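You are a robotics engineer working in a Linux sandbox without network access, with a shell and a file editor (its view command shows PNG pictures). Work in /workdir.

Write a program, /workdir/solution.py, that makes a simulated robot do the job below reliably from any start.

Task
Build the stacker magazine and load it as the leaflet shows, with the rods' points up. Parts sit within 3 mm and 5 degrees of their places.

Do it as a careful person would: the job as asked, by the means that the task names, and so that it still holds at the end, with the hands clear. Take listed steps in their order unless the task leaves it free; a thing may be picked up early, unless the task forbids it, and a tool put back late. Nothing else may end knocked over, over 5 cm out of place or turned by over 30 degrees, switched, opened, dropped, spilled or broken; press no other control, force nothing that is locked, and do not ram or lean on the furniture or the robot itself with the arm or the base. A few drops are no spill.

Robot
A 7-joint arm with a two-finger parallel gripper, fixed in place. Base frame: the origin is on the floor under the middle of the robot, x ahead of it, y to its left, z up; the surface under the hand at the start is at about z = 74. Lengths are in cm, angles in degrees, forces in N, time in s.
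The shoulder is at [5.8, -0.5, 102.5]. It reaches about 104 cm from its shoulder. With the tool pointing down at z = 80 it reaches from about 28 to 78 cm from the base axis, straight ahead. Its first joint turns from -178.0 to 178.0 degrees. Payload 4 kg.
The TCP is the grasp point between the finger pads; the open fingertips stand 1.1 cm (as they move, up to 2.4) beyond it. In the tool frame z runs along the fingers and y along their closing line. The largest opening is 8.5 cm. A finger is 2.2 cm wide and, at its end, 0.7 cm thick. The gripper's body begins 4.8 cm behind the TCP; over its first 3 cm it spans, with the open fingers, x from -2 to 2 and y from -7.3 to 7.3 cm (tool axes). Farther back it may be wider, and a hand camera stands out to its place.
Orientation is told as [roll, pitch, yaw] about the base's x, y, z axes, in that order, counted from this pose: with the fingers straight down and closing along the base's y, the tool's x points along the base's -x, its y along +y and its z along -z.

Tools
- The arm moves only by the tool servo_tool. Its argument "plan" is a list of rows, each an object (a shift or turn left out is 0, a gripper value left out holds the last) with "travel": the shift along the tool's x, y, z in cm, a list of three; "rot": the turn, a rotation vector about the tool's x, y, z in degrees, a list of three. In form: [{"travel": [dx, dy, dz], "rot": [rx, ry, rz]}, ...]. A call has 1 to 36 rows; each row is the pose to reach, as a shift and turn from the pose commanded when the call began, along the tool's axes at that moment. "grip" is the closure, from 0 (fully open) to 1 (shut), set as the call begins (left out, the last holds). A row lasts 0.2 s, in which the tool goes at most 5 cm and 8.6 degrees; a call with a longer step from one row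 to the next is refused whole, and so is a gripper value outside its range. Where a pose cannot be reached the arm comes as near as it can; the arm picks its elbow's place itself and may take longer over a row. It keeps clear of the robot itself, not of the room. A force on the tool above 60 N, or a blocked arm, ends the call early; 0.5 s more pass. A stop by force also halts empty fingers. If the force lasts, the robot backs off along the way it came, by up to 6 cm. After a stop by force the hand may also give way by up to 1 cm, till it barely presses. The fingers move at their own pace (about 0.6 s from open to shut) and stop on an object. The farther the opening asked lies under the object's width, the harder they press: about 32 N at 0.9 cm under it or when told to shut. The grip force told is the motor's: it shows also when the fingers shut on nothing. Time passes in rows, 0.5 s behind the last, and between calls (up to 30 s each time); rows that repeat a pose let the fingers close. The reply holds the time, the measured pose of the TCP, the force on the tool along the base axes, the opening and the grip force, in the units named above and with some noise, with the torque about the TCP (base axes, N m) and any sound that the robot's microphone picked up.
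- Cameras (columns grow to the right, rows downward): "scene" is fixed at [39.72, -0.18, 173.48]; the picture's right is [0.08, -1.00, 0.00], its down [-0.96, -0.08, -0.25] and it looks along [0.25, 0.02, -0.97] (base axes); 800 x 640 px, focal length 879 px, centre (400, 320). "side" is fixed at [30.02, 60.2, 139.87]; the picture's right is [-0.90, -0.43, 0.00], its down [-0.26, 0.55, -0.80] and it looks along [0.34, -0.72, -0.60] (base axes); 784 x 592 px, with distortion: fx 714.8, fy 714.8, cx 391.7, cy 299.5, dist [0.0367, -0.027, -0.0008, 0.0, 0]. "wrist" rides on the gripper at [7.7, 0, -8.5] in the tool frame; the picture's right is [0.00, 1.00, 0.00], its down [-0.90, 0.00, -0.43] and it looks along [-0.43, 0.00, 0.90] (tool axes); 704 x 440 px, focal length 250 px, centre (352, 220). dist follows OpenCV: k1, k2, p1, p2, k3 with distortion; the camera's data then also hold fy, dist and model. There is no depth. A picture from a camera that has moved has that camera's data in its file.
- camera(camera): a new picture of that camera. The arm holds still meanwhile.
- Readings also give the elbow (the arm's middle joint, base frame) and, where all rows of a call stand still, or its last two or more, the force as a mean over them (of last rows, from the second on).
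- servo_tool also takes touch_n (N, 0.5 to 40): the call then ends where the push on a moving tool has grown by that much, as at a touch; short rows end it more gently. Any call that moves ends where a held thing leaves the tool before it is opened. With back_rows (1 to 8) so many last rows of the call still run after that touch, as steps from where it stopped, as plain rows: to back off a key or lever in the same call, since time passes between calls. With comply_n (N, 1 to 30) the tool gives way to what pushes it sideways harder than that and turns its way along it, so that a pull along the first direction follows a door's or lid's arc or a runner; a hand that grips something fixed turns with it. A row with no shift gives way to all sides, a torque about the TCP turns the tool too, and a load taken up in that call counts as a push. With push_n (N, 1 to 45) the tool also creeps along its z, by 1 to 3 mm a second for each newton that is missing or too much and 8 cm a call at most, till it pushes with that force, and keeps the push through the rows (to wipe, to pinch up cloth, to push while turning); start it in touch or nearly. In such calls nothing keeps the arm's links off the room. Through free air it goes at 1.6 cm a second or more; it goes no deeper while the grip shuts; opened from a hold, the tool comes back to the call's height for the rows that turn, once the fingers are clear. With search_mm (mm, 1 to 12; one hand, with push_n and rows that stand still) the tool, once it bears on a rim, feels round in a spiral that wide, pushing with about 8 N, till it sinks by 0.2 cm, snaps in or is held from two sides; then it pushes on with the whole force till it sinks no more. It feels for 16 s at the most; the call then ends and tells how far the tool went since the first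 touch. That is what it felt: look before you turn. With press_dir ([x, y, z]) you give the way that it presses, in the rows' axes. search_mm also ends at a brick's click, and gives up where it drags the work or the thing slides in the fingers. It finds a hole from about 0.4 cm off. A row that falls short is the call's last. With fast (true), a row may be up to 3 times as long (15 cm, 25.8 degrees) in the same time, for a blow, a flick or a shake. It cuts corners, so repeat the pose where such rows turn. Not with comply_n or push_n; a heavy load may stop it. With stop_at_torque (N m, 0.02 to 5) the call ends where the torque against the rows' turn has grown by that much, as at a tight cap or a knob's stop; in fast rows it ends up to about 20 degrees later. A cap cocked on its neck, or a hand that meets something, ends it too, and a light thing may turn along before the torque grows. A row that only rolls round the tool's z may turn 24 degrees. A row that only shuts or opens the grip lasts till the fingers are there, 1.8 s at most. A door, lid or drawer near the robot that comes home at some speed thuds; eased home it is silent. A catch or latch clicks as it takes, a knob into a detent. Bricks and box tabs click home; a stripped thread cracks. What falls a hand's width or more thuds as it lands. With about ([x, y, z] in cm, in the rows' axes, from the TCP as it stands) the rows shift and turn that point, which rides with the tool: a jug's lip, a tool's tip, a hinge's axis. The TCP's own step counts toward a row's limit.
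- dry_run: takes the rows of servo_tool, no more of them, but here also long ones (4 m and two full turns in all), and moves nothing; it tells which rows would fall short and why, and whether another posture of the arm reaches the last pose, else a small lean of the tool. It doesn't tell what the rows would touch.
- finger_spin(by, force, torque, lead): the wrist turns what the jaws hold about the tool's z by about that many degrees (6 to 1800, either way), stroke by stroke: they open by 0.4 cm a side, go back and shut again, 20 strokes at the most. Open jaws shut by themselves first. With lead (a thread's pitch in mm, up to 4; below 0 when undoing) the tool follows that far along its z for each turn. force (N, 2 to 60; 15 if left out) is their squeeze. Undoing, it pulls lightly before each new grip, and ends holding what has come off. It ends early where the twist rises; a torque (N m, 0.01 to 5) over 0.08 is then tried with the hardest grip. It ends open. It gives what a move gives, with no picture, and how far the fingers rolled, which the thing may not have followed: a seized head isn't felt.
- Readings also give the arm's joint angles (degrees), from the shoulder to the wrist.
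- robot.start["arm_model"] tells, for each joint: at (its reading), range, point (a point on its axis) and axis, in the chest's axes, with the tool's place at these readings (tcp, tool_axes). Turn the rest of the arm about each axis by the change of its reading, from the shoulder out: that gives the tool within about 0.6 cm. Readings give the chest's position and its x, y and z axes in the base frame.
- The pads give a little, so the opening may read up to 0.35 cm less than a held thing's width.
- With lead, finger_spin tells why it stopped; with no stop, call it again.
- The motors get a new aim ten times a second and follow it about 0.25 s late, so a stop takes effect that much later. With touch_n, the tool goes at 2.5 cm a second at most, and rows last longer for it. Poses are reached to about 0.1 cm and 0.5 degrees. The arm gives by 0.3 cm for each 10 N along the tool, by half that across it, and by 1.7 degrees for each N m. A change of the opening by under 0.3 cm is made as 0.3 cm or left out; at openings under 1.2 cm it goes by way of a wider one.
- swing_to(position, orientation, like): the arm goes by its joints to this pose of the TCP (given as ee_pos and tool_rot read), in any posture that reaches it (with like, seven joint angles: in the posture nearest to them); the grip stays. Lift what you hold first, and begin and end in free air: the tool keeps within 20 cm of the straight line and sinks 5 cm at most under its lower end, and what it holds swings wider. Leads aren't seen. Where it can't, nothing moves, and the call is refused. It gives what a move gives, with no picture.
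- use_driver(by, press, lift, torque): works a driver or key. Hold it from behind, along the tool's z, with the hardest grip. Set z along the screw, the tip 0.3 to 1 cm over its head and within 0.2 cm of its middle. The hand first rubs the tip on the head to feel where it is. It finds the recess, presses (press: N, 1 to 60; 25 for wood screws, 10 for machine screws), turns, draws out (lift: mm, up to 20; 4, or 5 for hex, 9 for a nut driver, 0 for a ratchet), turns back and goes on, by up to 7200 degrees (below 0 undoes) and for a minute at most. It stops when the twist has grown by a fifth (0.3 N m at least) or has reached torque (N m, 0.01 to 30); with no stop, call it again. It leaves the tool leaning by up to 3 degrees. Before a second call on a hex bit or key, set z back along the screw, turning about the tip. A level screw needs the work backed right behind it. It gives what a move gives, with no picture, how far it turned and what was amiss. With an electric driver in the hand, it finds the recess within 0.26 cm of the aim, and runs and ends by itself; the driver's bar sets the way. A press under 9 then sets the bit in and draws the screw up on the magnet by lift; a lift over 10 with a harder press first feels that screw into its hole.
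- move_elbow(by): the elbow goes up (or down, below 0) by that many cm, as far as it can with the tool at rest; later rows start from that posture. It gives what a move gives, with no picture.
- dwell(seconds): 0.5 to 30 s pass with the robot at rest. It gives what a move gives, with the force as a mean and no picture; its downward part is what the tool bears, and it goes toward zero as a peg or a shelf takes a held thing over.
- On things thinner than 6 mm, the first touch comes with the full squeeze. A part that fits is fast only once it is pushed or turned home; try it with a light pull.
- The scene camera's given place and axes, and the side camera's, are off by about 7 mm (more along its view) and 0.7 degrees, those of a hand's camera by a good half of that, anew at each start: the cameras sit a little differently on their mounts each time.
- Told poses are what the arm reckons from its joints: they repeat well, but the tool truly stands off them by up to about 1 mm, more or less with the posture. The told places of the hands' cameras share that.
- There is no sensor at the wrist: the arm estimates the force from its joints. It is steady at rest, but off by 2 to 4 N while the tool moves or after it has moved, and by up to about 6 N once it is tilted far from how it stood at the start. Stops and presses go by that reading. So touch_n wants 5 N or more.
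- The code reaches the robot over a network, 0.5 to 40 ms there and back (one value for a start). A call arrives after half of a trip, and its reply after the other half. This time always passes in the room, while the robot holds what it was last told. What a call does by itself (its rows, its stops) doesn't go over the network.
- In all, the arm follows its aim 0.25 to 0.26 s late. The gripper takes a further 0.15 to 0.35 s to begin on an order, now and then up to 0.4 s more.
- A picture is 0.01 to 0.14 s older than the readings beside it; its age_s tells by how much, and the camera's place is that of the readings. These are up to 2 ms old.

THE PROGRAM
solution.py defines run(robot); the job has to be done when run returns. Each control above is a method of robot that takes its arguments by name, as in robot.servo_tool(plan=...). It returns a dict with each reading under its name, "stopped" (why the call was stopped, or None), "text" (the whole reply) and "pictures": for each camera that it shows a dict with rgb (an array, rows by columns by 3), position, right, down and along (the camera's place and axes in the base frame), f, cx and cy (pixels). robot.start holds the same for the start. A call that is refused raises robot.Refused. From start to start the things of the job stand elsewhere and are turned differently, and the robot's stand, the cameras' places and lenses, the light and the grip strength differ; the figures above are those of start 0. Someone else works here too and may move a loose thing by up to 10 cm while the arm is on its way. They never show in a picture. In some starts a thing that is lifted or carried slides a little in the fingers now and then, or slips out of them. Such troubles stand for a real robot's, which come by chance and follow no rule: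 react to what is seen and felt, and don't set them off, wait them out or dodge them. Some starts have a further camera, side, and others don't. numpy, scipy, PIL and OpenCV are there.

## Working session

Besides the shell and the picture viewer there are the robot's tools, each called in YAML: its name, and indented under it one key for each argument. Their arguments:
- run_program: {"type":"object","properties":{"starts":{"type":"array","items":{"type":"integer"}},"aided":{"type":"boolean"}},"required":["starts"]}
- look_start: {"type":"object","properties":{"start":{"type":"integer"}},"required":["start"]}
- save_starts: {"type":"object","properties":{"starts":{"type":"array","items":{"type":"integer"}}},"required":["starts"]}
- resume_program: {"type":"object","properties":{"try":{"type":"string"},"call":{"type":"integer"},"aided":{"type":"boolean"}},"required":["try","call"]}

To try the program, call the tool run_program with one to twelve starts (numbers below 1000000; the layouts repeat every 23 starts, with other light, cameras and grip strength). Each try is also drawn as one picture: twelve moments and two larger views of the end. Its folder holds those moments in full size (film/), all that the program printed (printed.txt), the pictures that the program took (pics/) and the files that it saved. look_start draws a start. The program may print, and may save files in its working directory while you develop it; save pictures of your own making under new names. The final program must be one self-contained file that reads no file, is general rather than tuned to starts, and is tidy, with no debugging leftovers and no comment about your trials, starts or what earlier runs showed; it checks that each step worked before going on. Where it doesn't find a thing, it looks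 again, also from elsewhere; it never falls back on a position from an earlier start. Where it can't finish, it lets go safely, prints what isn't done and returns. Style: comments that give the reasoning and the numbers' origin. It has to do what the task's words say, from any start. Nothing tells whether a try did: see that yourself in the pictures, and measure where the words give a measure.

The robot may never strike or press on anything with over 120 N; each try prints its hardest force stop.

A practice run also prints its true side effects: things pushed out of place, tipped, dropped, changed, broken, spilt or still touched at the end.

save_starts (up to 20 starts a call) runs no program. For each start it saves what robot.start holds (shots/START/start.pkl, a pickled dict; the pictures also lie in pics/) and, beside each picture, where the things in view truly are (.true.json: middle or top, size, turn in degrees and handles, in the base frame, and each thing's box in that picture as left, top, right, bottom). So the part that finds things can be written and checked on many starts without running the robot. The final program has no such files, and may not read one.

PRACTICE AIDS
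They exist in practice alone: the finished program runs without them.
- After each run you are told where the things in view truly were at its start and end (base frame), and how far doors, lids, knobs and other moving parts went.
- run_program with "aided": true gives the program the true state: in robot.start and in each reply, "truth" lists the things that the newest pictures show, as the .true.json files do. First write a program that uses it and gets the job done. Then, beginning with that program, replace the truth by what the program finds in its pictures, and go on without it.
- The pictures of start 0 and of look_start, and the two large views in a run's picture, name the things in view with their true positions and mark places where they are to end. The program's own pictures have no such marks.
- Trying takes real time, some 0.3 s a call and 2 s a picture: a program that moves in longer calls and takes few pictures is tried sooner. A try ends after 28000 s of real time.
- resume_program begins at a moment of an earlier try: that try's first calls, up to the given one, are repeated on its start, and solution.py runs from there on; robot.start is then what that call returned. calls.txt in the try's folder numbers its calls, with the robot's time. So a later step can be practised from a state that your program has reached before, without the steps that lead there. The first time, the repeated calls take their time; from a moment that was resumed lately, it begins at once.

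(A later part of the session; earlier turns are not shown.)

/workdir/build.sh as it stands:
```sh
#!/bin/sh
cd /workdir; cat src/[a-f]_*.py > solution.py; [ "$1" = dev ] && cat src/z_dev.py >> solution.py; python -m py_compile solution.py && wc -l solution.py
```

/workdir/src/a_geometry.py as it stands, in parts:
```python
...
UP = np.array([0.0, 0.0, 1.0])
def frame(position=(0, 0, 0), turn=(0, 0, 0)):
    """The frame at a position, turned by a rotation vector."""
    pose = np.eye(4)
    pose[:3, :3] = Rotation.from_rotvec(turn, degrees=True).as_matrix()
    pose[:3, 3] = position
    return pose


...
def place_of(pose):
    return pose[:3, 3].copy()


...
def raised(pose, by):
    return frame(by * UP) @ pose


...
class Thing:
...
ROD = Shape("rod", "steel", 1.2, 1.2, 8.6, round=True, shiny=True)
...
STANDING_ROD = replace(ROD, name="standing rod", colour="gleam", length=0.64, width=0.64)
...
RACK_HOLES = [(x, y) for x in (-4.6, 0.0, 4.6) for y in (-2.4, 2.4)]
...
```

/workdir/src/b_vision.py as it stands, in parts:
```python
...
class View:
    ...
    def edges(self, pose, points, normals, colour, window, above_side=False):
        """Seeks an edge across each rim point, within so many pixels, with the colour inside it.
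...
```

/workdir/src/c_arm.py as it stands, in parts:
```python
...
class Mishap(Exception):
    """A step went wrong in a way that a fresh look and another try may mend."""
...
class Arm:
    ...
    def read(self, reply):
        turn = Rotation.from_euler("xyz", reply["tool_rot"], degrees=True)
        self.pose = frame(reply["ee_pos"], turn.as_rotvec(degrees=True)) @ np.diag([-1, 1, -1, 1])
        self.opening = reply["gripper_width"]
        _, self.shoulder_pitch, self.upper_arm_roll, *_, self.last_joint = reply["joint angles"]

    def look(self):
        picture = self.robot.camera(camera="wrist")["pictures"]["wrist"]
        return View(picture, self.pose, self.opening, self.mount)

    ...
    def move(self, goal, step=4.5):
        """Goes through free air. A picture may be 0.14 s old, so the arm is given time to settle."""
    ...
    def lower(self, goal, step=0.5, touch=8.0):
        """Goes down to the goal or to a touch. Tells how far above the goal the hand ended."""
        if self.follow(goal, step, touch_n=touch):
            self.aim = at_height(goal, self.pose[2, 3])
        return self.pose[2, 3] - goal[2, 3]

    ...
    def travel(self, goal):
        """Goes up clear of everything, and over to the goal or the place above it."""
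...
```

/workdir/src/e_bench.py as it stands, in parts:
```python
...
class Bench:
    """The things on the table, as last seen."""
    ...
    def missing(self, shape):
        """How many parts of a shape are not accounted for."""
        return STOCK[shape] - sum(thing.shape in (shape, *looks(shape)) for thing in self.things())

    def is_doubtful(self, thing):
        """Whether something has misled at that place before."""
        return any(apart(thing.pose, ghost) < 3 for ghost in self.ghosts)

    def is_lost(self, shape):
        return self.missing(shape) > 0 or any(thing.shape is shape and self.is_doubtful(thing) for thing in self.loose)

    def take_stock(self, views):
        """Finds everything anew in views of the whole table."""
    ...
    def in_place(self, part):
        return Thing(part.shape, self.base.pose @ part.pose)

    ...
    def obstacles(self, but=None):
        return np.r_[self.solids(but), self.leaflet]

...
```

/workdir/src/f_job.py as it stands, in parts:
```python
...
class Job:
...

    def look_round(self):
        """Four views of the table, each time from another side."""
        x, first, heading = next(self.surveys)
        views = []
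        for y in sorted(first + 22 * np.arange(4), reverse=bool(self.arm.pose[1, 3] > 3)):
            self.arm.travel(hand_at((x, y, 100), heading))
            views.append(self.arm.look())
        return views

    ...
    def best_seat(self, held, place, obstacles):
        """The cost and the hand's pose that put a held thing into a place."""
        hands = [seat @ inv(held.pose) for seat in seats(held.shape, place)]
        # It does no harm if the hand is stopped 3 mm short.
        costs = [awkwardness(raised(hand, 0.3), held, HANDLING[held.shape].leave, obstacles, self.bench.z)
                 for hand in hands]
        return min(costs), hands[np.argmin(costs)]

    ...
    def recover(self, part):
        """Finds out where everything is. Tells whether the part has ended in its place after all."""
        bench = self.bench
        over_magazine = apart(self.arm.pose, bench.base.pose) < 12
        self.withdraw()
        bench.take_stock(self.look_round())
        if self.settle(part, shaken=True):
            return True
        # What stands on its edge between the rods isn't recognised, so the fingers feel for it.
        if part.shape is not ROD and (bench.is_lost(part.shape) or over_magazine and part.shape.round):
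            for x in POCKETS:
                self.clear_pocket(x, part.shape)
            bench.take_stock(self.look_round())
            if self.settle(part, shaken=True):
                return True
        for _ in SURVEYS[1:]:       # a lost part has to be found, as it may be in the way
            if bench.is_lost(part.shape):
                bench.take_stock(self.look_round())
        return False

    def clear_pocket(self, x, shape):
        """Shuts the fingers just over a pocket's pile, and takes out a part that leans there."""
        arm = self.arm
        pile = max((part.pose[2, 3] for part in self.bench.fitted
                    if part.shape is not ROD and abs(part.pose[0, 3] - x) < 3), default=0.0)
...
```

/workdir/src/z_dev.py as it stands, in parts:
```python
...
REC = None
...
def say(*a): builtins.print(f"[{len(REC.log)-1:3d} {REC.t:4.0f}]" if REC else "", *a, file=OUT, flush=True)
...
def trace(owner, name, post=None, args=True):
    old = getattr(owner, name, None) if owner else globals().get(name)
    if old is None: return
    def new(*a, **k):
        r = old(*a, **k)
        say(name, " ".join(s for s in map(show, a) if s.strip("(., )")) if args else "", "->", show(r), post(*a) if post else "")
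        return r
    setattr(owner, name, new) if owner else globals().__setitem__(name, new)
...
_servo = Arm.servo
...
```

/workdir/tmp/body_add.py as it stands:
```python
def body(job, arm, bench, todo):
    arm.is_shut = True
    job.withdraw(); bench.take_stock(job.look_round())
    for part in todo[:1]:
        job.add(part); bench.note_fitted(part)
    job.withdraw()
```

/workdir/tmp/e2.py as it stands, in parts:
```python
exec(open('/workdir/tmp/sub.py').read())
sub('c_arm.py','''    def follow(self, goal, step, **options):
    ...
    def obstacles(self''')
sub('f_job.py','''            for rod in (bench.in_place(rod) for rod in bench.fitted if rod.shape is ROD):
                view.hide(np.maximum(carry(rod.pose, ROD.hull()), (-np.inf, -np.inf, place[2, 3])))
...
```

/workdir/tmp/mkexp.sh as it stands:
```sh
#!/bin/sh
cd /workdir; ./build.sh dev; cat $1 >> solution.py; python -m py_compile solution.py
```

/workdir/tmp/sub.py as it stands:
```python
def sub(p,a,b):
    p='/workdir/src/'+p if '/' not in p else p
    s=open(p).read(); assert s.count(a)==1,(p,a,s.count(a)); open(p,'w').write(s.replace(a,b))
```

```bash
cd /workdir && cut -c1-150 runs/042_start2004/log.txt; sed -i 's/todo\[:2\]/todo[:1]/' tmp/body_add.py; python tmp/mkres.py 040_start2991 6 tmp/body_add.py
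```

```text
[ 10  152] take_stock  -> None 3 slots [0, 0, 0, 0](fallen rod@[78.26  3.46 78.2 ]h-114l0.0)
[ 10  152] choose  -> fallen rod@[78.26  3.46 78.2 ]h-114l0.0 
[ 17  190] bluntness  -> 0.14 
[ 17  190] examine fallen rod@[78.37  3.28 77.8 ]h-113l0.0 -> None TRUE [78.3, 3.3, 77.2] y-23.0 t90
[ 23  210] take  -> None w1.15
[ 30  226] set_aside  -> None 
[ 30  226] choose  -> fallen rod@[ 56.  -10.   75.2]h90l0.0 
[ 37  233] bluntness  -> -0.25 
[ 37  233] examine laid-out rod@[ 56.08 -10.13  75.2 ]h90l0.0 -> None TRUE [56.0, -10.0, 74.6] y-180.0 t90
[ 43  251] take  -> None w1.15
[ 48  262] check_hold  -> None held [-2.28  0.    0.32]h-0l40.0 mid [76.4  -0.17 89.93] TRUE [76.4, -0.1, 89.9] y-26.0 t1
[ 48  262] refresh base@[74.53  5.03 76.6 ]h-90l0.0 -> True sup 0.94 TRUE [74.5, 5.0, 75.3] y-90.0 t0
[ 51  274] insert [75.82 -2.06 82.18]h-105l40.0 -> True [75.81 -2.06 82.25]h-105l40.1
[ 59  288] feel_height [76.33 -0.17 83.4 ] -> 83.35 
[ 59  288] settle rod@[5.2 1.8 6.8]h0l0.0 -> True 
[ 59  288] choose  -> rod@[63.72 21.31 83.2 ]h-77l0.0 
[ 62  293] refresh rod block@[60.28 25.26 77.  ]h-77l0.0 -> True sup 0.85 TRUE [60.3, 25.2, 75.5] y-77.0 t0
[ 66  300] take  -> None w1.2
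[ 69  304] check_hold  -> None held [ 0.03  0.   -1.24]h150l0.4 mid [72.69 10.24 91.46] TRUE [72.7, 10.2, 91.4] y-135.0 t0
[ 69  304] refresh base@[74.51  5.   76.6 ]h-90l0.0 -> True sup 1.00 TRUE [74.5, 5.0, 75.3] y-90.0 t0
[ 72  317] insert [72.69 10.19 82.16]h15l0.4 -> True [72.69 10.22 82.17]h15l0.4
[ 79  327] feel_height [72.72 10.21 83.4 ] -> 83.35 
[ 79  327] settle rod@[-5.2 -1.8  6.8]h0l0.0 -> True 
1798 solution.py
```

resume_program:
  try: "040_start2991"
  call: 279
  aided: true

```text
start 2991: the program ran to its end; ended at 637 s after 39 calls; force stops 0; side effects: none; picture: runs/043_start2991/film.png
truly, at the start (base frame, cm): guide rod middle [59.0, 36.0, 78.9], turned -101.0 degrees; guide rod middle [58.1, 31.5, 78.9], turned -101.0 degrees; guide rod middle [57.2, 27.0, 78.9], turned -101.0 degrees; guide rod middle [63.7, 35.1, 78.9], turned -101.0 degrees; guide rod middle [62.8, 30.6, 78.9], turned -101.0 degrees; guide rod middle [61.9, 26.1, 78.9], turned -101.0 degrees; lift plate middle [72.2, 2.9, 74.4], turned -78.0 degrees; sawn slug middle [42.4, -13.8, 75.0], turned -49.0 degrees; sawn slug middle [41.6, -25.6, 75.0], turned 93.0 degrees; spacer disc middle [60.9, -18.7, 75.6], turned -101.0 degrees; sawn slug middle [51.5, -15.3, 75.0], turned 45.0 degrees; sawn slug middle [72.8, -18.6, 75.0], turned 24.0 degrees; spacer disc middle [59.3, -27.0, 75.6], turned -101.0 degrees; plate rest middle [47.5, 5.0, 74.6], turned -90.0 degrees; magazine base middle [59.5, 5.0, 75.3], turned -90.0 degrees; pad rest middle [60.1, -22.8, 74.6], turned -101.0 degrees
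truly, at the end (base frame, cm): guide rod middle [57.7, 10.2, 79.1], turned -119.0 degrees; guide rod middle [61.3, 5.0, 79.1], turned -90.0 degrees; guide rod middle [61.3, 10.2, 79.1], turned -122.0 degrees; guide rod middle [57.7, -0.2, 79.1], turned -134.0 degrees; guide rod middle [57.7, 5.0, 79.1], turned -149.0 degrees; guide rod middle [61.3, -0.2, 79.1], turned 166.0 degrees; lift plate middle [59.5, 5.0, 77.0], turned 90.0 degrees; sawn slug middle [42.4, -13.8, 75.0], turned -49.0 degrees; sawn slug middle [41.6, -25.6, 75.0], turned 93.0 degrees; spacer disc middle [60.9, -18.7, 75.6], turned -101.0 degrees; sawn slug middle [51.5, -15.3, 75.0], turned 45.0 degrees; sawn slug middle [72.8, -18.6, 75.0], turned 24.0 degrees; spacer disc middle [59.3, -27.0, 75.6], turned -101.0 degrees; magazine base middle [59.5, 5.0, 75.3], turned -90.0 degrees; plate rest middle [44.9, 6.1, 74.6], turned -89.0 degrees; rod block middle [60.4, 31.0, 75.5], turned -101.0 degrees
```

```bash
cd /workdir && cut -c1-150 runs/043_start2991/log.txt | head -40
```

```text
[ 11  558] take_stock  -> None 0 slots [0, 0, 0, 0]()
[ 11  558] choose  -> lift plate@[51.47  5.77 74.3 ]h-90l3.6 
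[ 14  569] refresh lift plate@[51.6   5.81 74.67]h-91l0.0 -> True sup 0.85 TRUE [51.7, 5.8, 74.4] y89.0 t180
[ 21  604] nudge lift plate@[51.74 14.81 74.67]h-91l0.0 -> None 
[ 23  609] refresh lift plate@[51.81 14.62 74.67]h-90l0.0 -> True sup 0.72 TRUE [51.8, 14.6, 74.4] y90.0 t180
[ 25  613] refresh lift plate@[51.78 14.56 74.67]h-90l0.0 -> True sup 0.94 TRUE [51.8, 14.6, 74.4] y90.0 t180
[ 25  613] refresh lift plate@[51.79 14.61 74.67]h-90l0.0 -> True sup 0.85 TRUE [51.8, 14.6, 74.4] y90.0 t180
[ 29  619] take  -> None w5.68
[ 32  622] check_hold  -> None held [-2.98  0.03  1.35]h-180l1.9 mid [48.44  5.1  84.85] TRUE [48.5, 5.0, 85.0] y90.0 t180
[ 32  622] refresh base@[59.44  5.06 76.47]h-90l0.0 -> True sup 1.00 TRUE [59.5, 5.0, 75.3] y-90.0 t0
[ 34  631] insert [59.37  8.06 78.58]h90l1.9 -> True [59.44  8.07 78.59]h90l1.6
[ 38  635] offset lift plate@[0.  0.  0.8]h0l0.0 -> 0.03 
[ 38  635] settle lift plate@[0.  0.  0.8]h0l0.0 -> True 
```

```bash
cd /workdir && cut -c1-170 runs/041_start2004/log.txt | head -12; cat > tmp/exp_cock.py <<'E'

# lets rods go just over a hole of the base or of the block, a little off its middle and leaning, so that they jam in its mouth
LAST_STEP = 6
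_put = Job.put
LEFT = [5]
def rod_state(tag):
    say(tag, [(t["centre"], t["tilt"]) for t in REC.truth if t["name"][-3:] == "rod" and (t["tilt"] > 2 or not 78.85 < t["centre"][2] < 79.15)])
def put(job, part):
    arm, bench = job.arm, job.bench
    if part.shape is ROD and arm.held.shape is ROD and LEFT[0] and RNG.random() < 0.7:
        h = arm.held
        free = [s for s in RACK_HOLES if s not in bench.slots]
        if RNG.random() < 0.3: mouth = bench.rack.pose @ frame((*free[RNG.integers(len(free))], 0))
        else: mouth = bench.base.pose @ frame((*part.pose[:2, 3], 0))
        a = RNG.uniform(0, 6.28); lean = RNG.uniform(6, 16)
        place = mouth @ frame((0, 0, -0.12), lean * np.array((np.cos(a), np.sin(a), 0))) @ frame(8.6 * UP)
        cost, hand = job.best_seat(h, place, bench.obstacles())
        if cost < np.inf:
            LEFT[0] -= 1
            arm.travel(hand); arm.lower(raised(hand, 1)); arm.lower(hand, step=0.2, touch=6)
            say("INJ rod", place_of(mouth), lean)
            arm.held = None; _servo(arm, [arm.aim] * 4, grip=1 - 4.5 / 8.5); arm.move(frame(6 * place[:3, 2]) @ arm.aim, 1.5)
            arm.look(); rod_state("STATE")
            raise Mishap("let go")
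    return _put(job, part)
Job.put = put
trace(Job, "look_round", lambda j: rod_state("NOW") or "", args=False)
E
sh tmp/mkexp.sh tmp/exp_cock.py
```

```text
[ 10  152] take_stock  -> None 3 slots [0, 0, 0, 0](standing rod@[74.38  2.18 85.2 ]h0l0.0)
[ 10  152] choose  -> standing rod@[74.38  2.18 85.2 ]h0l0.0 
[ 17  189] examine rod@[74.92  2.01 84.49]h1l17.9 -> None TRUE [75.6, 0.9, 80.3] y-74.0 t18
[ 22  199] take  -> None w1.2
[ 25  203] refresh rod block@[60.33 25.26 77.  ]h-77l0.0 -> True sup 0.91 TRUE [60.3, 25.2, 75.5] y-77.0 t0
[ 28  216] PRINT Traceback (most recent call last):
  File "solution.py", line 1813, in run
    body(job, arm, bench, todo)
    ~~~~^^^^^^^^^^^^^^^^^^^^^^^
  File "solution.py", line 1823, in body
    job.add(part); bench.note_fitted(part)
    ~~~~~~~^^^^^^
1798 solution.py
```

run_program:
  starts: [2004,2991,3002,3011]
  aided: true

```text
start 2004: the program ran to its end; ended at 632 s after 285 calls; force stops 0; side effects: none; picture: runs/044_start2004/film.png
truly, at the start (base frame, cm): guide rod middle [56.9, 29.2, 78.9], turned -77.0 degrees; guide rod middle [57.9, 24.7, 78.9], turned -77.0 degrees; guide rod middle [59.0, 20.2, 78.9], turned -77.0 degrees; guide rod middle [61.6, 30.3, 78.9], turned -77.0 degrees; guide rod middle [62.6, 25.8, 78.9], turned -77.0 degrees; guide rod middle [63.7, 21.3, 78.9], turned -77.0 degrees; lift plate middle [63.9, 4.5, 75.6], turned -96.0 degrees; sawn slug middle [53.2, 10.5, 75.0], turned -81.0 degrees; sawn slug middle [65.5, -12.8, 75.0], turned -8.0 degrees; spacer disc middle [77.5, -12.9, 75.6], turned -110.0 degrees; sawn slug middle [87.1, -20.6, 75.0], turned 134.0 degrees; sawn slug middle [65.2, -25.5, 75.0], turned 105.0 degrees; spacer disc middle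 [74.7, -20.7, 75.6], turned -110.0 degrees; magazine base middle [74.5, 5.0, 75.3], turned -90.0 degrees; pad rest middle [76.1, -16.8, 74.6], turned -110.0 degrees; rod block middle [60.3, 25.2, 75.5], turned -77.0 degrees
truly, at the end (base frame, cm): guide rod middle [76.3, -0.2, 79.1], turned -72.0 degrees; guide rod middle [76.3, 5.0, 79.1], turned -105.0 degrees; guide rod middle [76.3, 10.2, 79.1], turned -120.0 degrees; guide rod middle [72.7, -0.2, 79.1], turned -105.0 degrees; guide rod middle [72.7, 5.0, 79.1], turned -145.0 degrees; guide rod middle [72.7, 10.2, 79.1], turned -135.0 degrees; lift plate middle [63.9, 4.5, 75.6], turned -96.0 degrees; sawn slug middle [53.2, 10.5, 75.0], turned -81.0 degrees; sawn slug middle [65.5, -12.8, 75.0], turned -8.0 degrees; spacer disc middle [77.5, -12.9, 75.6], turned -110.0 degrees; sawn slug middle [87.1, -20.6, 75.0], turned 134.0 degrees; sawn slug middle [65.2, -25.5, 75.0], turned 105.0 degrees; spacer disc middle [74.7, -20.7, 75.6], turned -110.0 degrees; magazine base middle [74.5, 5.0, 75.3], turned -90.0 degrees; pad rest middle [76.1, -16.8, 74.6], turned -110.0 degrees; rod block middle [60.3, 25.2, 75.5], turned -77.0 degrees
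[81] let go; looking again
[115] let go; looking again
[206] let go; looking again
[283] The magazine is built and loaded.

start 2991: the program ran to its end; ended at 887 s after 370 calls; force stops 0; side effects: none; picture: runs/044_start2991/film.png
truly, at the start (base frame, cm): guide rod middle [59.0, 36.0, 78.9], turned -101.0 degrees; guide rod middle [58.1, 31.5, 78.9], turned -101.0 degrees; guide rod middle [57.2, 27.0, 78.9], turned -101.0 degrees; guide rod middle [63.7, 35.1, 78.9], turned -101.0 degrees; guide rod middle [62.8, 30.6, 78.9], turned -101.0 degrees; guide rod middle [61.9, 26.1, 78.9], turned -101.0 degrees; lift plate middle [72.2, 2.9, 74.4], turned -78.0 degrees; sawn slug middle [42.4, -13.8, 75.0], turned -49.0 degrees; sawn slug middle [41.6, -25.6, 75.0], turned 93.0 degrees; spacer disc middle [60.9, -18.7, 75.6], turned -101.0 degrees; sawn slug middle [51.5, -15.3, 75.0], turned 45.0 degrees; sawn slug middle [72.8, -18.6, 75.0], turned 24.0 degrees; spacer disc middle [59.3, -27.0, 75.6], turned -101.0 degrees; plate rest middle [47.5, 5.0, 74.6], turned -90.0 degrees; magazine base middle [59.5, 5.0, 75.3], turned -90.0 degrees; pad rest middle [60.1, -22.8, 74.6], turned -101.0 degrees
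truly, at the end (base frame, cm): guide rod middle [57.7, 10.2, 79.1], turned -120.0 degrees; guide rod middle [61.3, 5.0, 79.1], turned -79.0 degrees; guide rod middle [61.3, 10.2, 79.1], turned -109.0 degrees; guide rod middle [57.7, -0.2, 79.1], turned -135.0 degrees; guide rod middle [57.7, 5.0, 79.1], turned -150.0 degrees; guide rod middle [61.3, -0.2, 79.1], turned 165.0 degrees; lift plate middle [72.2, 2.9, 74.4], turned -78.0 degrees; sawn slug middle [42.4, -13.8, 75.0], turned -49.0 degrees; sawn slug middle [41.6, -25.6, 75.0], turned 93.0 degrees; spacer disc middle [60.9, -18.7, 75.6], turned -101.0 degrees; sawn slug middle [51.5, -15.3, 75.0], turned 45.0 degrees; sawn slug middle [72.8, -18.6, 75.0], turned 24.0 degrees; spacer disc middle [59.3, -27.0, 75.6], turned -101.0 degrees; magazine base middle [59.5, 5.0, 75.3], turned -90.0 degrees; plate rest middle [47.5, 5.0, 74.6], turned -90.0 degrees; pad rest middle [60.1, -22.8, 74.6], turned -101.0 degrees
[39] let go; looking again
[69] the dropped rod is not seen well; looking again
[119] let go; looking again
[148] let go; looking again
[190] let go; looking again
[251] let go; looking again
[368] The magazine is built and loaded.

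start 3002: the program ran to its end; ended at 976 s after 435 calls; force stops 0; side effects: none; picture: runs/044_start3002/film.png
truly, at the start (base frame, cm): guide rod middle [51.3, 33.8, 78.9], turned -118.0 degrees; guide rod middle [49.1, 29.7, 78.9], turned -118.0 degrees; guide rod middle [47.0, 25.6, 78.9], turned -118.0 degrees; guide rod middle [55.5, 31.5, 78.9], turned -118.0 degrees; guide rod middle [53.4, 27.5, 78.9], turned -118.0 degrees; guide rod middle [51.2, 23.4, 78.9], turned -118.0 degrees; lift plate middle [43.0, 3.3, 75.6], turned -102.0 degrees; sawn slug middle [72.3, 3.1, 75.0], turned 177.0 degrees; sawn slug middle [55.0, -26.6, 75.0], turned 75.0 degrees; spacer disc middle [63.4, -18.0, 75.6], turned -89.0 degrees; sawn slug middle [54.6, -12.6, 75.0], turned 120.0 degrees; sawn slug middle [71.4, -33.3, 75.0], turned -151.0 degrees; spacer disc middle [63.7, -26.4, 75.6], turned -89.0 degrees; rod block middle [51.3, 28.6, 75.5], turned -118.0 degrees; plate rest middle [43.0, 3.3, 74.6], turned -102.0 degrees
truly, at the end (base frame, cm): guide rod middle [57.7, 5.0, 79.1], turned -135.0 degrees; guide rod middle [61.3, 5.0, 79.1], turned 128.0 degrees; guide rod middle [61.3, 10.2, 79.1], turned -136.0 degrees; guide rod middle [57.7, -0.2, 79.1], turned -150.0 degrees; guide rod middle [57.7, 10.2, 79.1], turned -135.0 degrees; guide rod middle [61.3, -0.2, 79.1], turned 30.0 degrees; lift plate middle [43.0, 3.3, 75.6], turned -102.0 degrees; sawn slug middle [72.3, 3.1, 75.0], turned 177.0 degrees; sawn slug middle [55.0, -26.6, 75.0], turned 75.0 degrees; spacer disc middle [63.4, -18.0, 75.6], turned -89.0 degrees; sawn slug middle [54.6, -12.6, 75.0], turned 120.0 degrees; sawn slug middle [71.4, -33.3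, 75.0], turned -151.0 degrees; spacer disc middle [63.7, -26.4, 75.6], turned -89.0 degrees; magazine base middle [59.5, 5.0, 75.3], turned -90.0 degrees; pad rest middle [63.6, -22.2, 74.6], turned -89.0 degrees; rod block middle [51.3, 28.6, 75.5], turned -118.0 degrees
[39] let go; looking again
[68] let go; looking again
[97] let go; looking again
[126] let go; looking again
[179] the rod is not found in its place; looking again
[291] let go; looking again
[433] The magazine is built and loaded.

start 3011: the program ran to its end; ended at 658 s after 298 calls; force stops 0; side effects: none; picture: runs/044_start3011/film.png
truly, at the start (base frame, cm): guide rod middle [49.0, 25.7, 78.9], turned -93.0 degrees; guide rod middle [48.7, 21.1, 78.9], turned -93.0 degrees; guide rod middle [48.5, 16.5, 78.9], turned -93.0 degrees; guide rod middle [53.8, 25.5, 78.9], turned -93.0 degrees; guide rod middle [53.5, 20.9, 78.9], turned -93.0 degrees; guide rod middle [53.3, 16.3, 78.9], turned -93.0 degrees; lift plate middle [39.4, 7.3, 75.3], turned 76.0 degrees; sawn slug middle [51.9, -32.7, 75.0], turned 17.0 degrees; sawn slug middle [37.9, -16.5, 75.0], turned 78.0 degrees; spacer disc middle [59.9, -16.0, 75.6], turned -85.0 degrees; sawn slug middle [38.9, -28.4, 75.0], turned -118.0 degrees; sawn slug middle [67.9, -24.2, 75.0], turned -82.0 degrees; spacer disc middle [60.7, -24.3, 75.6], turned -85.0 degrees; rod block middle [51.1, 21.0, 75.5], turned -93.0 degrees
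truly, at the end (base frame, cm): guide rod middle [52.7, 5.2, 79.1], turned -120.0 degrees; guide rod middle [56.3, 0.0, 79.1], turned -140.0 degrees; guide rod middle [56.3, 5.2, 79.1], turned -135.0 degrees; guide rod middle [52.7, -5.2, 79.1], turned -120.0 degrees; guide rod middle [52.7, 0.0, 79.1], turned -150.0 degrees; guide rod middle [56.3, -5.2, 79.1], turned 165.0 degrees; lift plate middle [39.4, 7.3, 75.3], turned 76.0 degrees; sawn slug middle [51.9, -32.7, 75.0], turned 17.0 degrees; sawn slug middle [37.9, -16.5, 75.0], turned 78.0 degrees; spacer disc middle [59.9, -16.0, 75.6], turned -85.0 degrees; sawn slug middle [38.9, -28.4, 75.0], turned -118.0 degrees; sawn slug middle [67.9, -24.2, 75.0], turned -82.0 degrees; spacer disc middle [60.7, -24.3, 75.6], turned -85.0 degrees; magazine base middle [54.5, 0.0, 75.3], turned -90.0 degrees; plate rest middle [43.1, -0.3, 74.6], turned -90.0 degrees; pad rest middle [60.3, -20.2, 74.6], turned -85.0 degrees
[59] let go; looking again
[100] let go; looking again
[142] let go; looking again
[171] let go; looking again
[200] let go; looking again
[296] The magazine is built and loaded.
```

```bash
cd /workdir && for s in 2004 2991 3002 3011; do echo == $s; sed -n '/INJ/,$p' runs/044_start$s/log.txt | grep -E "INJ|STATE|choose  -> (st|fa)|examine|nudge|PRINT|set_aside|STOP|False sup" | grep -v "let go" | cut -c1-140 | head -40; done
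```

```text
== 2004
[ 78  149] INJ rod [76.33 -0.22 76.58] 14.090852519060839
[ 81  153] STATE [([76.7, -1.0, 80.4], 13)]
[ 96  205] choose  -> standing rod@[77.18 -1.82 84.58]h0l0.0 
[103  211] examine rod@[77.   -2.24 84.56]h1l15.1 -> None TRUE [76.6, -1.2, 80.4] y-102.0 t15
[112  229] INJ rod [76.33 -0.17 76.58] 12.87392414322333
[115  233] STATE [([75.5, -0.4, 80.4], 13)]
[130  285] choose  -> standing rod@[76.88 -0.12 82.58]h0l0.0 
[137  291] examine rod@[74.57 -0.69 84.6 ]h-0l12.4 -> None TRUE [75.5, -0.4, 80.4] y-102.0 t13
[203  412] INJ rod [72.71  4.99 76.58] 10.066618884894684
[206  416] STATE [([72.1, 5.3, 80.4], 10)]
[238  519] choose  -> standing rod@[71.18  5.58 84.53]h0l0.0 
[245  557] examine rod@[71.15  5.52 84.61]h0l10.9 -> None TRUE [71.9, 5.3, 80.4] y-145.0 t11
[283  629] PRINT The magazine is built and loaded.
== 2991
[ 36   68] INJ rod [61.23 10.24 76.48] 9.519573331198592
[ 39   72] STATE [([61.5, 9.6, 80.4], 9)]
[ 62  133] choose  -> standing rod@[58.68  6.88 83.68]h0l0.0 
[ 69  170] PRINT the dropped rod is not seen well; looking again
[100  272] choose  -> standing rod@[61.98  8.98 84.48]h0l0.0 
[107  310] examine rod@[61.96  9.05 84.51]h0l9.7 -> None TRUE [61.6, 9.6, 80.4] y-136.0 t10
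[116  329] INJ rod [57.11 26.99 76.88] 6.372773619443118
[119  332] STATE []
[145  380] INJ rod [61.2  10.23 76.48] 10.84058591662194
[148  384] STATE [([61.4, 9.5, 80.4], 11)]
[171  446] choose  -> standing rod@[61.68  8.38 84.48]h0l0.0 
[178  483] examine rod@[61.68  8.37 84.49]h0l13.3 -> None TRUE [61.5, 9.3, 80.4] y-128.0 t13
[187  502] INJ rod [61.21 10.22 76.48] 9.435702236079454
[190  506] STATE [([61.9, 10.4, 80.4], 10)]
[212  565] choose  -> standing rod@[63.28 10.18 82.48]h0l0.0 
[219  602] examine rod@[62.54 10.68 84.49]h-0l9.1 -> None TRUE [61.9, 10.4, 80.4] y-109.0 t10
[248  658] INJ rod [58.04 31.51 76.88] 15.418593665671558
[251  661] STATE []
[368  884] PRINT The magazine is built and loaded.
== 3002
[ 36   69] INJ rod [61.35 10.25 76.63] 6.950522629701718
[ 39   72] STATE []
[ 65  143] INJ rod [47.07 25.63 77.03] 8.916900860337144
[ 68  147] STATE []
[ 94  194] INJ rod [51.4  23.45 77.03] 11.633110739763804
[ 97  198] STATE []
[123  245] INJ rod [61.34  5.05 76.63] 9.837237353652604
[126  249] STATE [([60.8, 5.5, 80.4], 10)]
[179  418] PRINT the rod is not found in its place; looking again
[194  469] choose  -> fallen rod@[66.71  3.38 77.93]h-16l16.6 
[201  474] examine fallen rod@[66.73  3.32 77.58]h-14l5.2 -> None TRUE [66.7, 3.2, 76.9] y-111.0 t96
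[212  507] set_aside  -> None 
[212  507] choose  -> fallen rod@[59.31  7.81 77.23]h-54l0.0 
[219  514] examine fallen rod@[59.1   8.12 77.83]h126l0.0 -> None TRUE [59.0, 8.2, 77.2] y-144.0 t90
[232  550] set_aside  -> None 
[232  550] choose  -> fallen rod@[70.   14.   75.23]h90l0.0 
[239  558] examine fallen rod@[70.02 13.83 75.23]h-90l0.0 -> None TRUE [70.0, 13.9, 74.6] y0.0 t90
[252  593] set_aside  -> None 
[252  593] choose  -> fallen rod@[ 74.   -10.    75.23]h-60l0.0 
[259  600] examine fallen rod@[ 74.1  -10.22  75.23]h120l0.0 -> None TRUE [74.0, -10.1, 74.6] y30.0 t90
[271  632] set_aside  -> None 
[271  632] choose  -> fallen rod@[64.   32.   75.23]h120l0.0 
[278  639] examine laid-out rod@[64.13 31.77 75.23]h120l0.0 -> None TRUE [64.1, 31.9, 74.6] y-150.0 t90
[288  673] INJ rod [61.39  5.04 76.63] 11.609031961018847
[291  677] STATE [([61.4, 4.2, 80.4], 12), ([47.7, -13.9, 74.6], 90)]
[306  729] choose  -> fallen rod@[ 47.8  -13.97  75.23]h-90l0.0 
[313  736] examine laid-out rod@[ 47.75 -14.02  75.23]h90l0.0 -> None TRUE [47.7, -13.9, 74.6] y0.0 t90
[328  776] set_aside  -> None 
[328  776] choose  -> standing rod@[62.68  4.28 82.63]h0l0.0 
[335  786] examine rod@[61.41  3.03 84.58]h0l14.0 -> None TRUE [61.3, 4.1, 80.4] y83.0 t14
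[433  973] PRINT The magazine is built and loaded.
== 3011
[ 56  105] INJ rod [56.33  0.02 76.59] 9.806185332029472
[ 59  108] STATE [([57.0, -0.2, 80.4], 10)]
[ 81  167] choose  -> standing rod@[58.48  0.08 82.59]h0l0.0 
[ 88  204] examine rod@[57.71 -0.52 84.64]h0l10.8 -> None TRUE [57.0, -0.2, 80.4] y-139.0 t11
[ 97  224] INJ rod [56.28  0.07 76.59] 15.44337531316709
[100  227] STATE [([56.9, 1.0, 80.4], 17)]
[123  288] choose  -> standing rod@[57.68  1.68 83.79]h0l0.0 
[130  325] examine rod@[57.59  2.13 84.56]h-1l16.5 -> None TRUE [56.9, 1.0, 80.4] y-172.0 t17
[139  346] INJ rod [48.77 21.16 76.99] 9.811862761642972
[142  350] STATE []
[168  396] INJ rod [48.51 16.55 76.99] 7.515295388670629
[171  400] STATE []
[197  447] INJ rod [56.3   0.04 76.59] 8.275397489472399
[200  450] STATE []
[296  655] PRINT The magazine is built and loaded.
```

```bash
cd /workdir && python - <<'E'
exec(open('tmp/sub.py').read())
sub('f_job.py','''            if bench.is_lost(part.shape):
                bench.take_stock(self.look_round())
        return False
''','''            if bench.is_lost(part.shape):
                bench.take_stock(self.look_round())
        # A rod may have stuck in its hole's mouth. From afar its point is easily missed against the base.
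        stuck = Thing(STANDING_ROD, raised(bench.in_place(part).pose, 1.2))
        if part.shape is ROD and bench.missing(ROD) > 0 and not bench.is_doubtful(stuck):
            bench.loose.append(stuck)
        return False
''')
E
rm -rf tmp/src_044; cp -r src tmp/src_044; ./build.sh dev
```

```text
1802 solution.py
```

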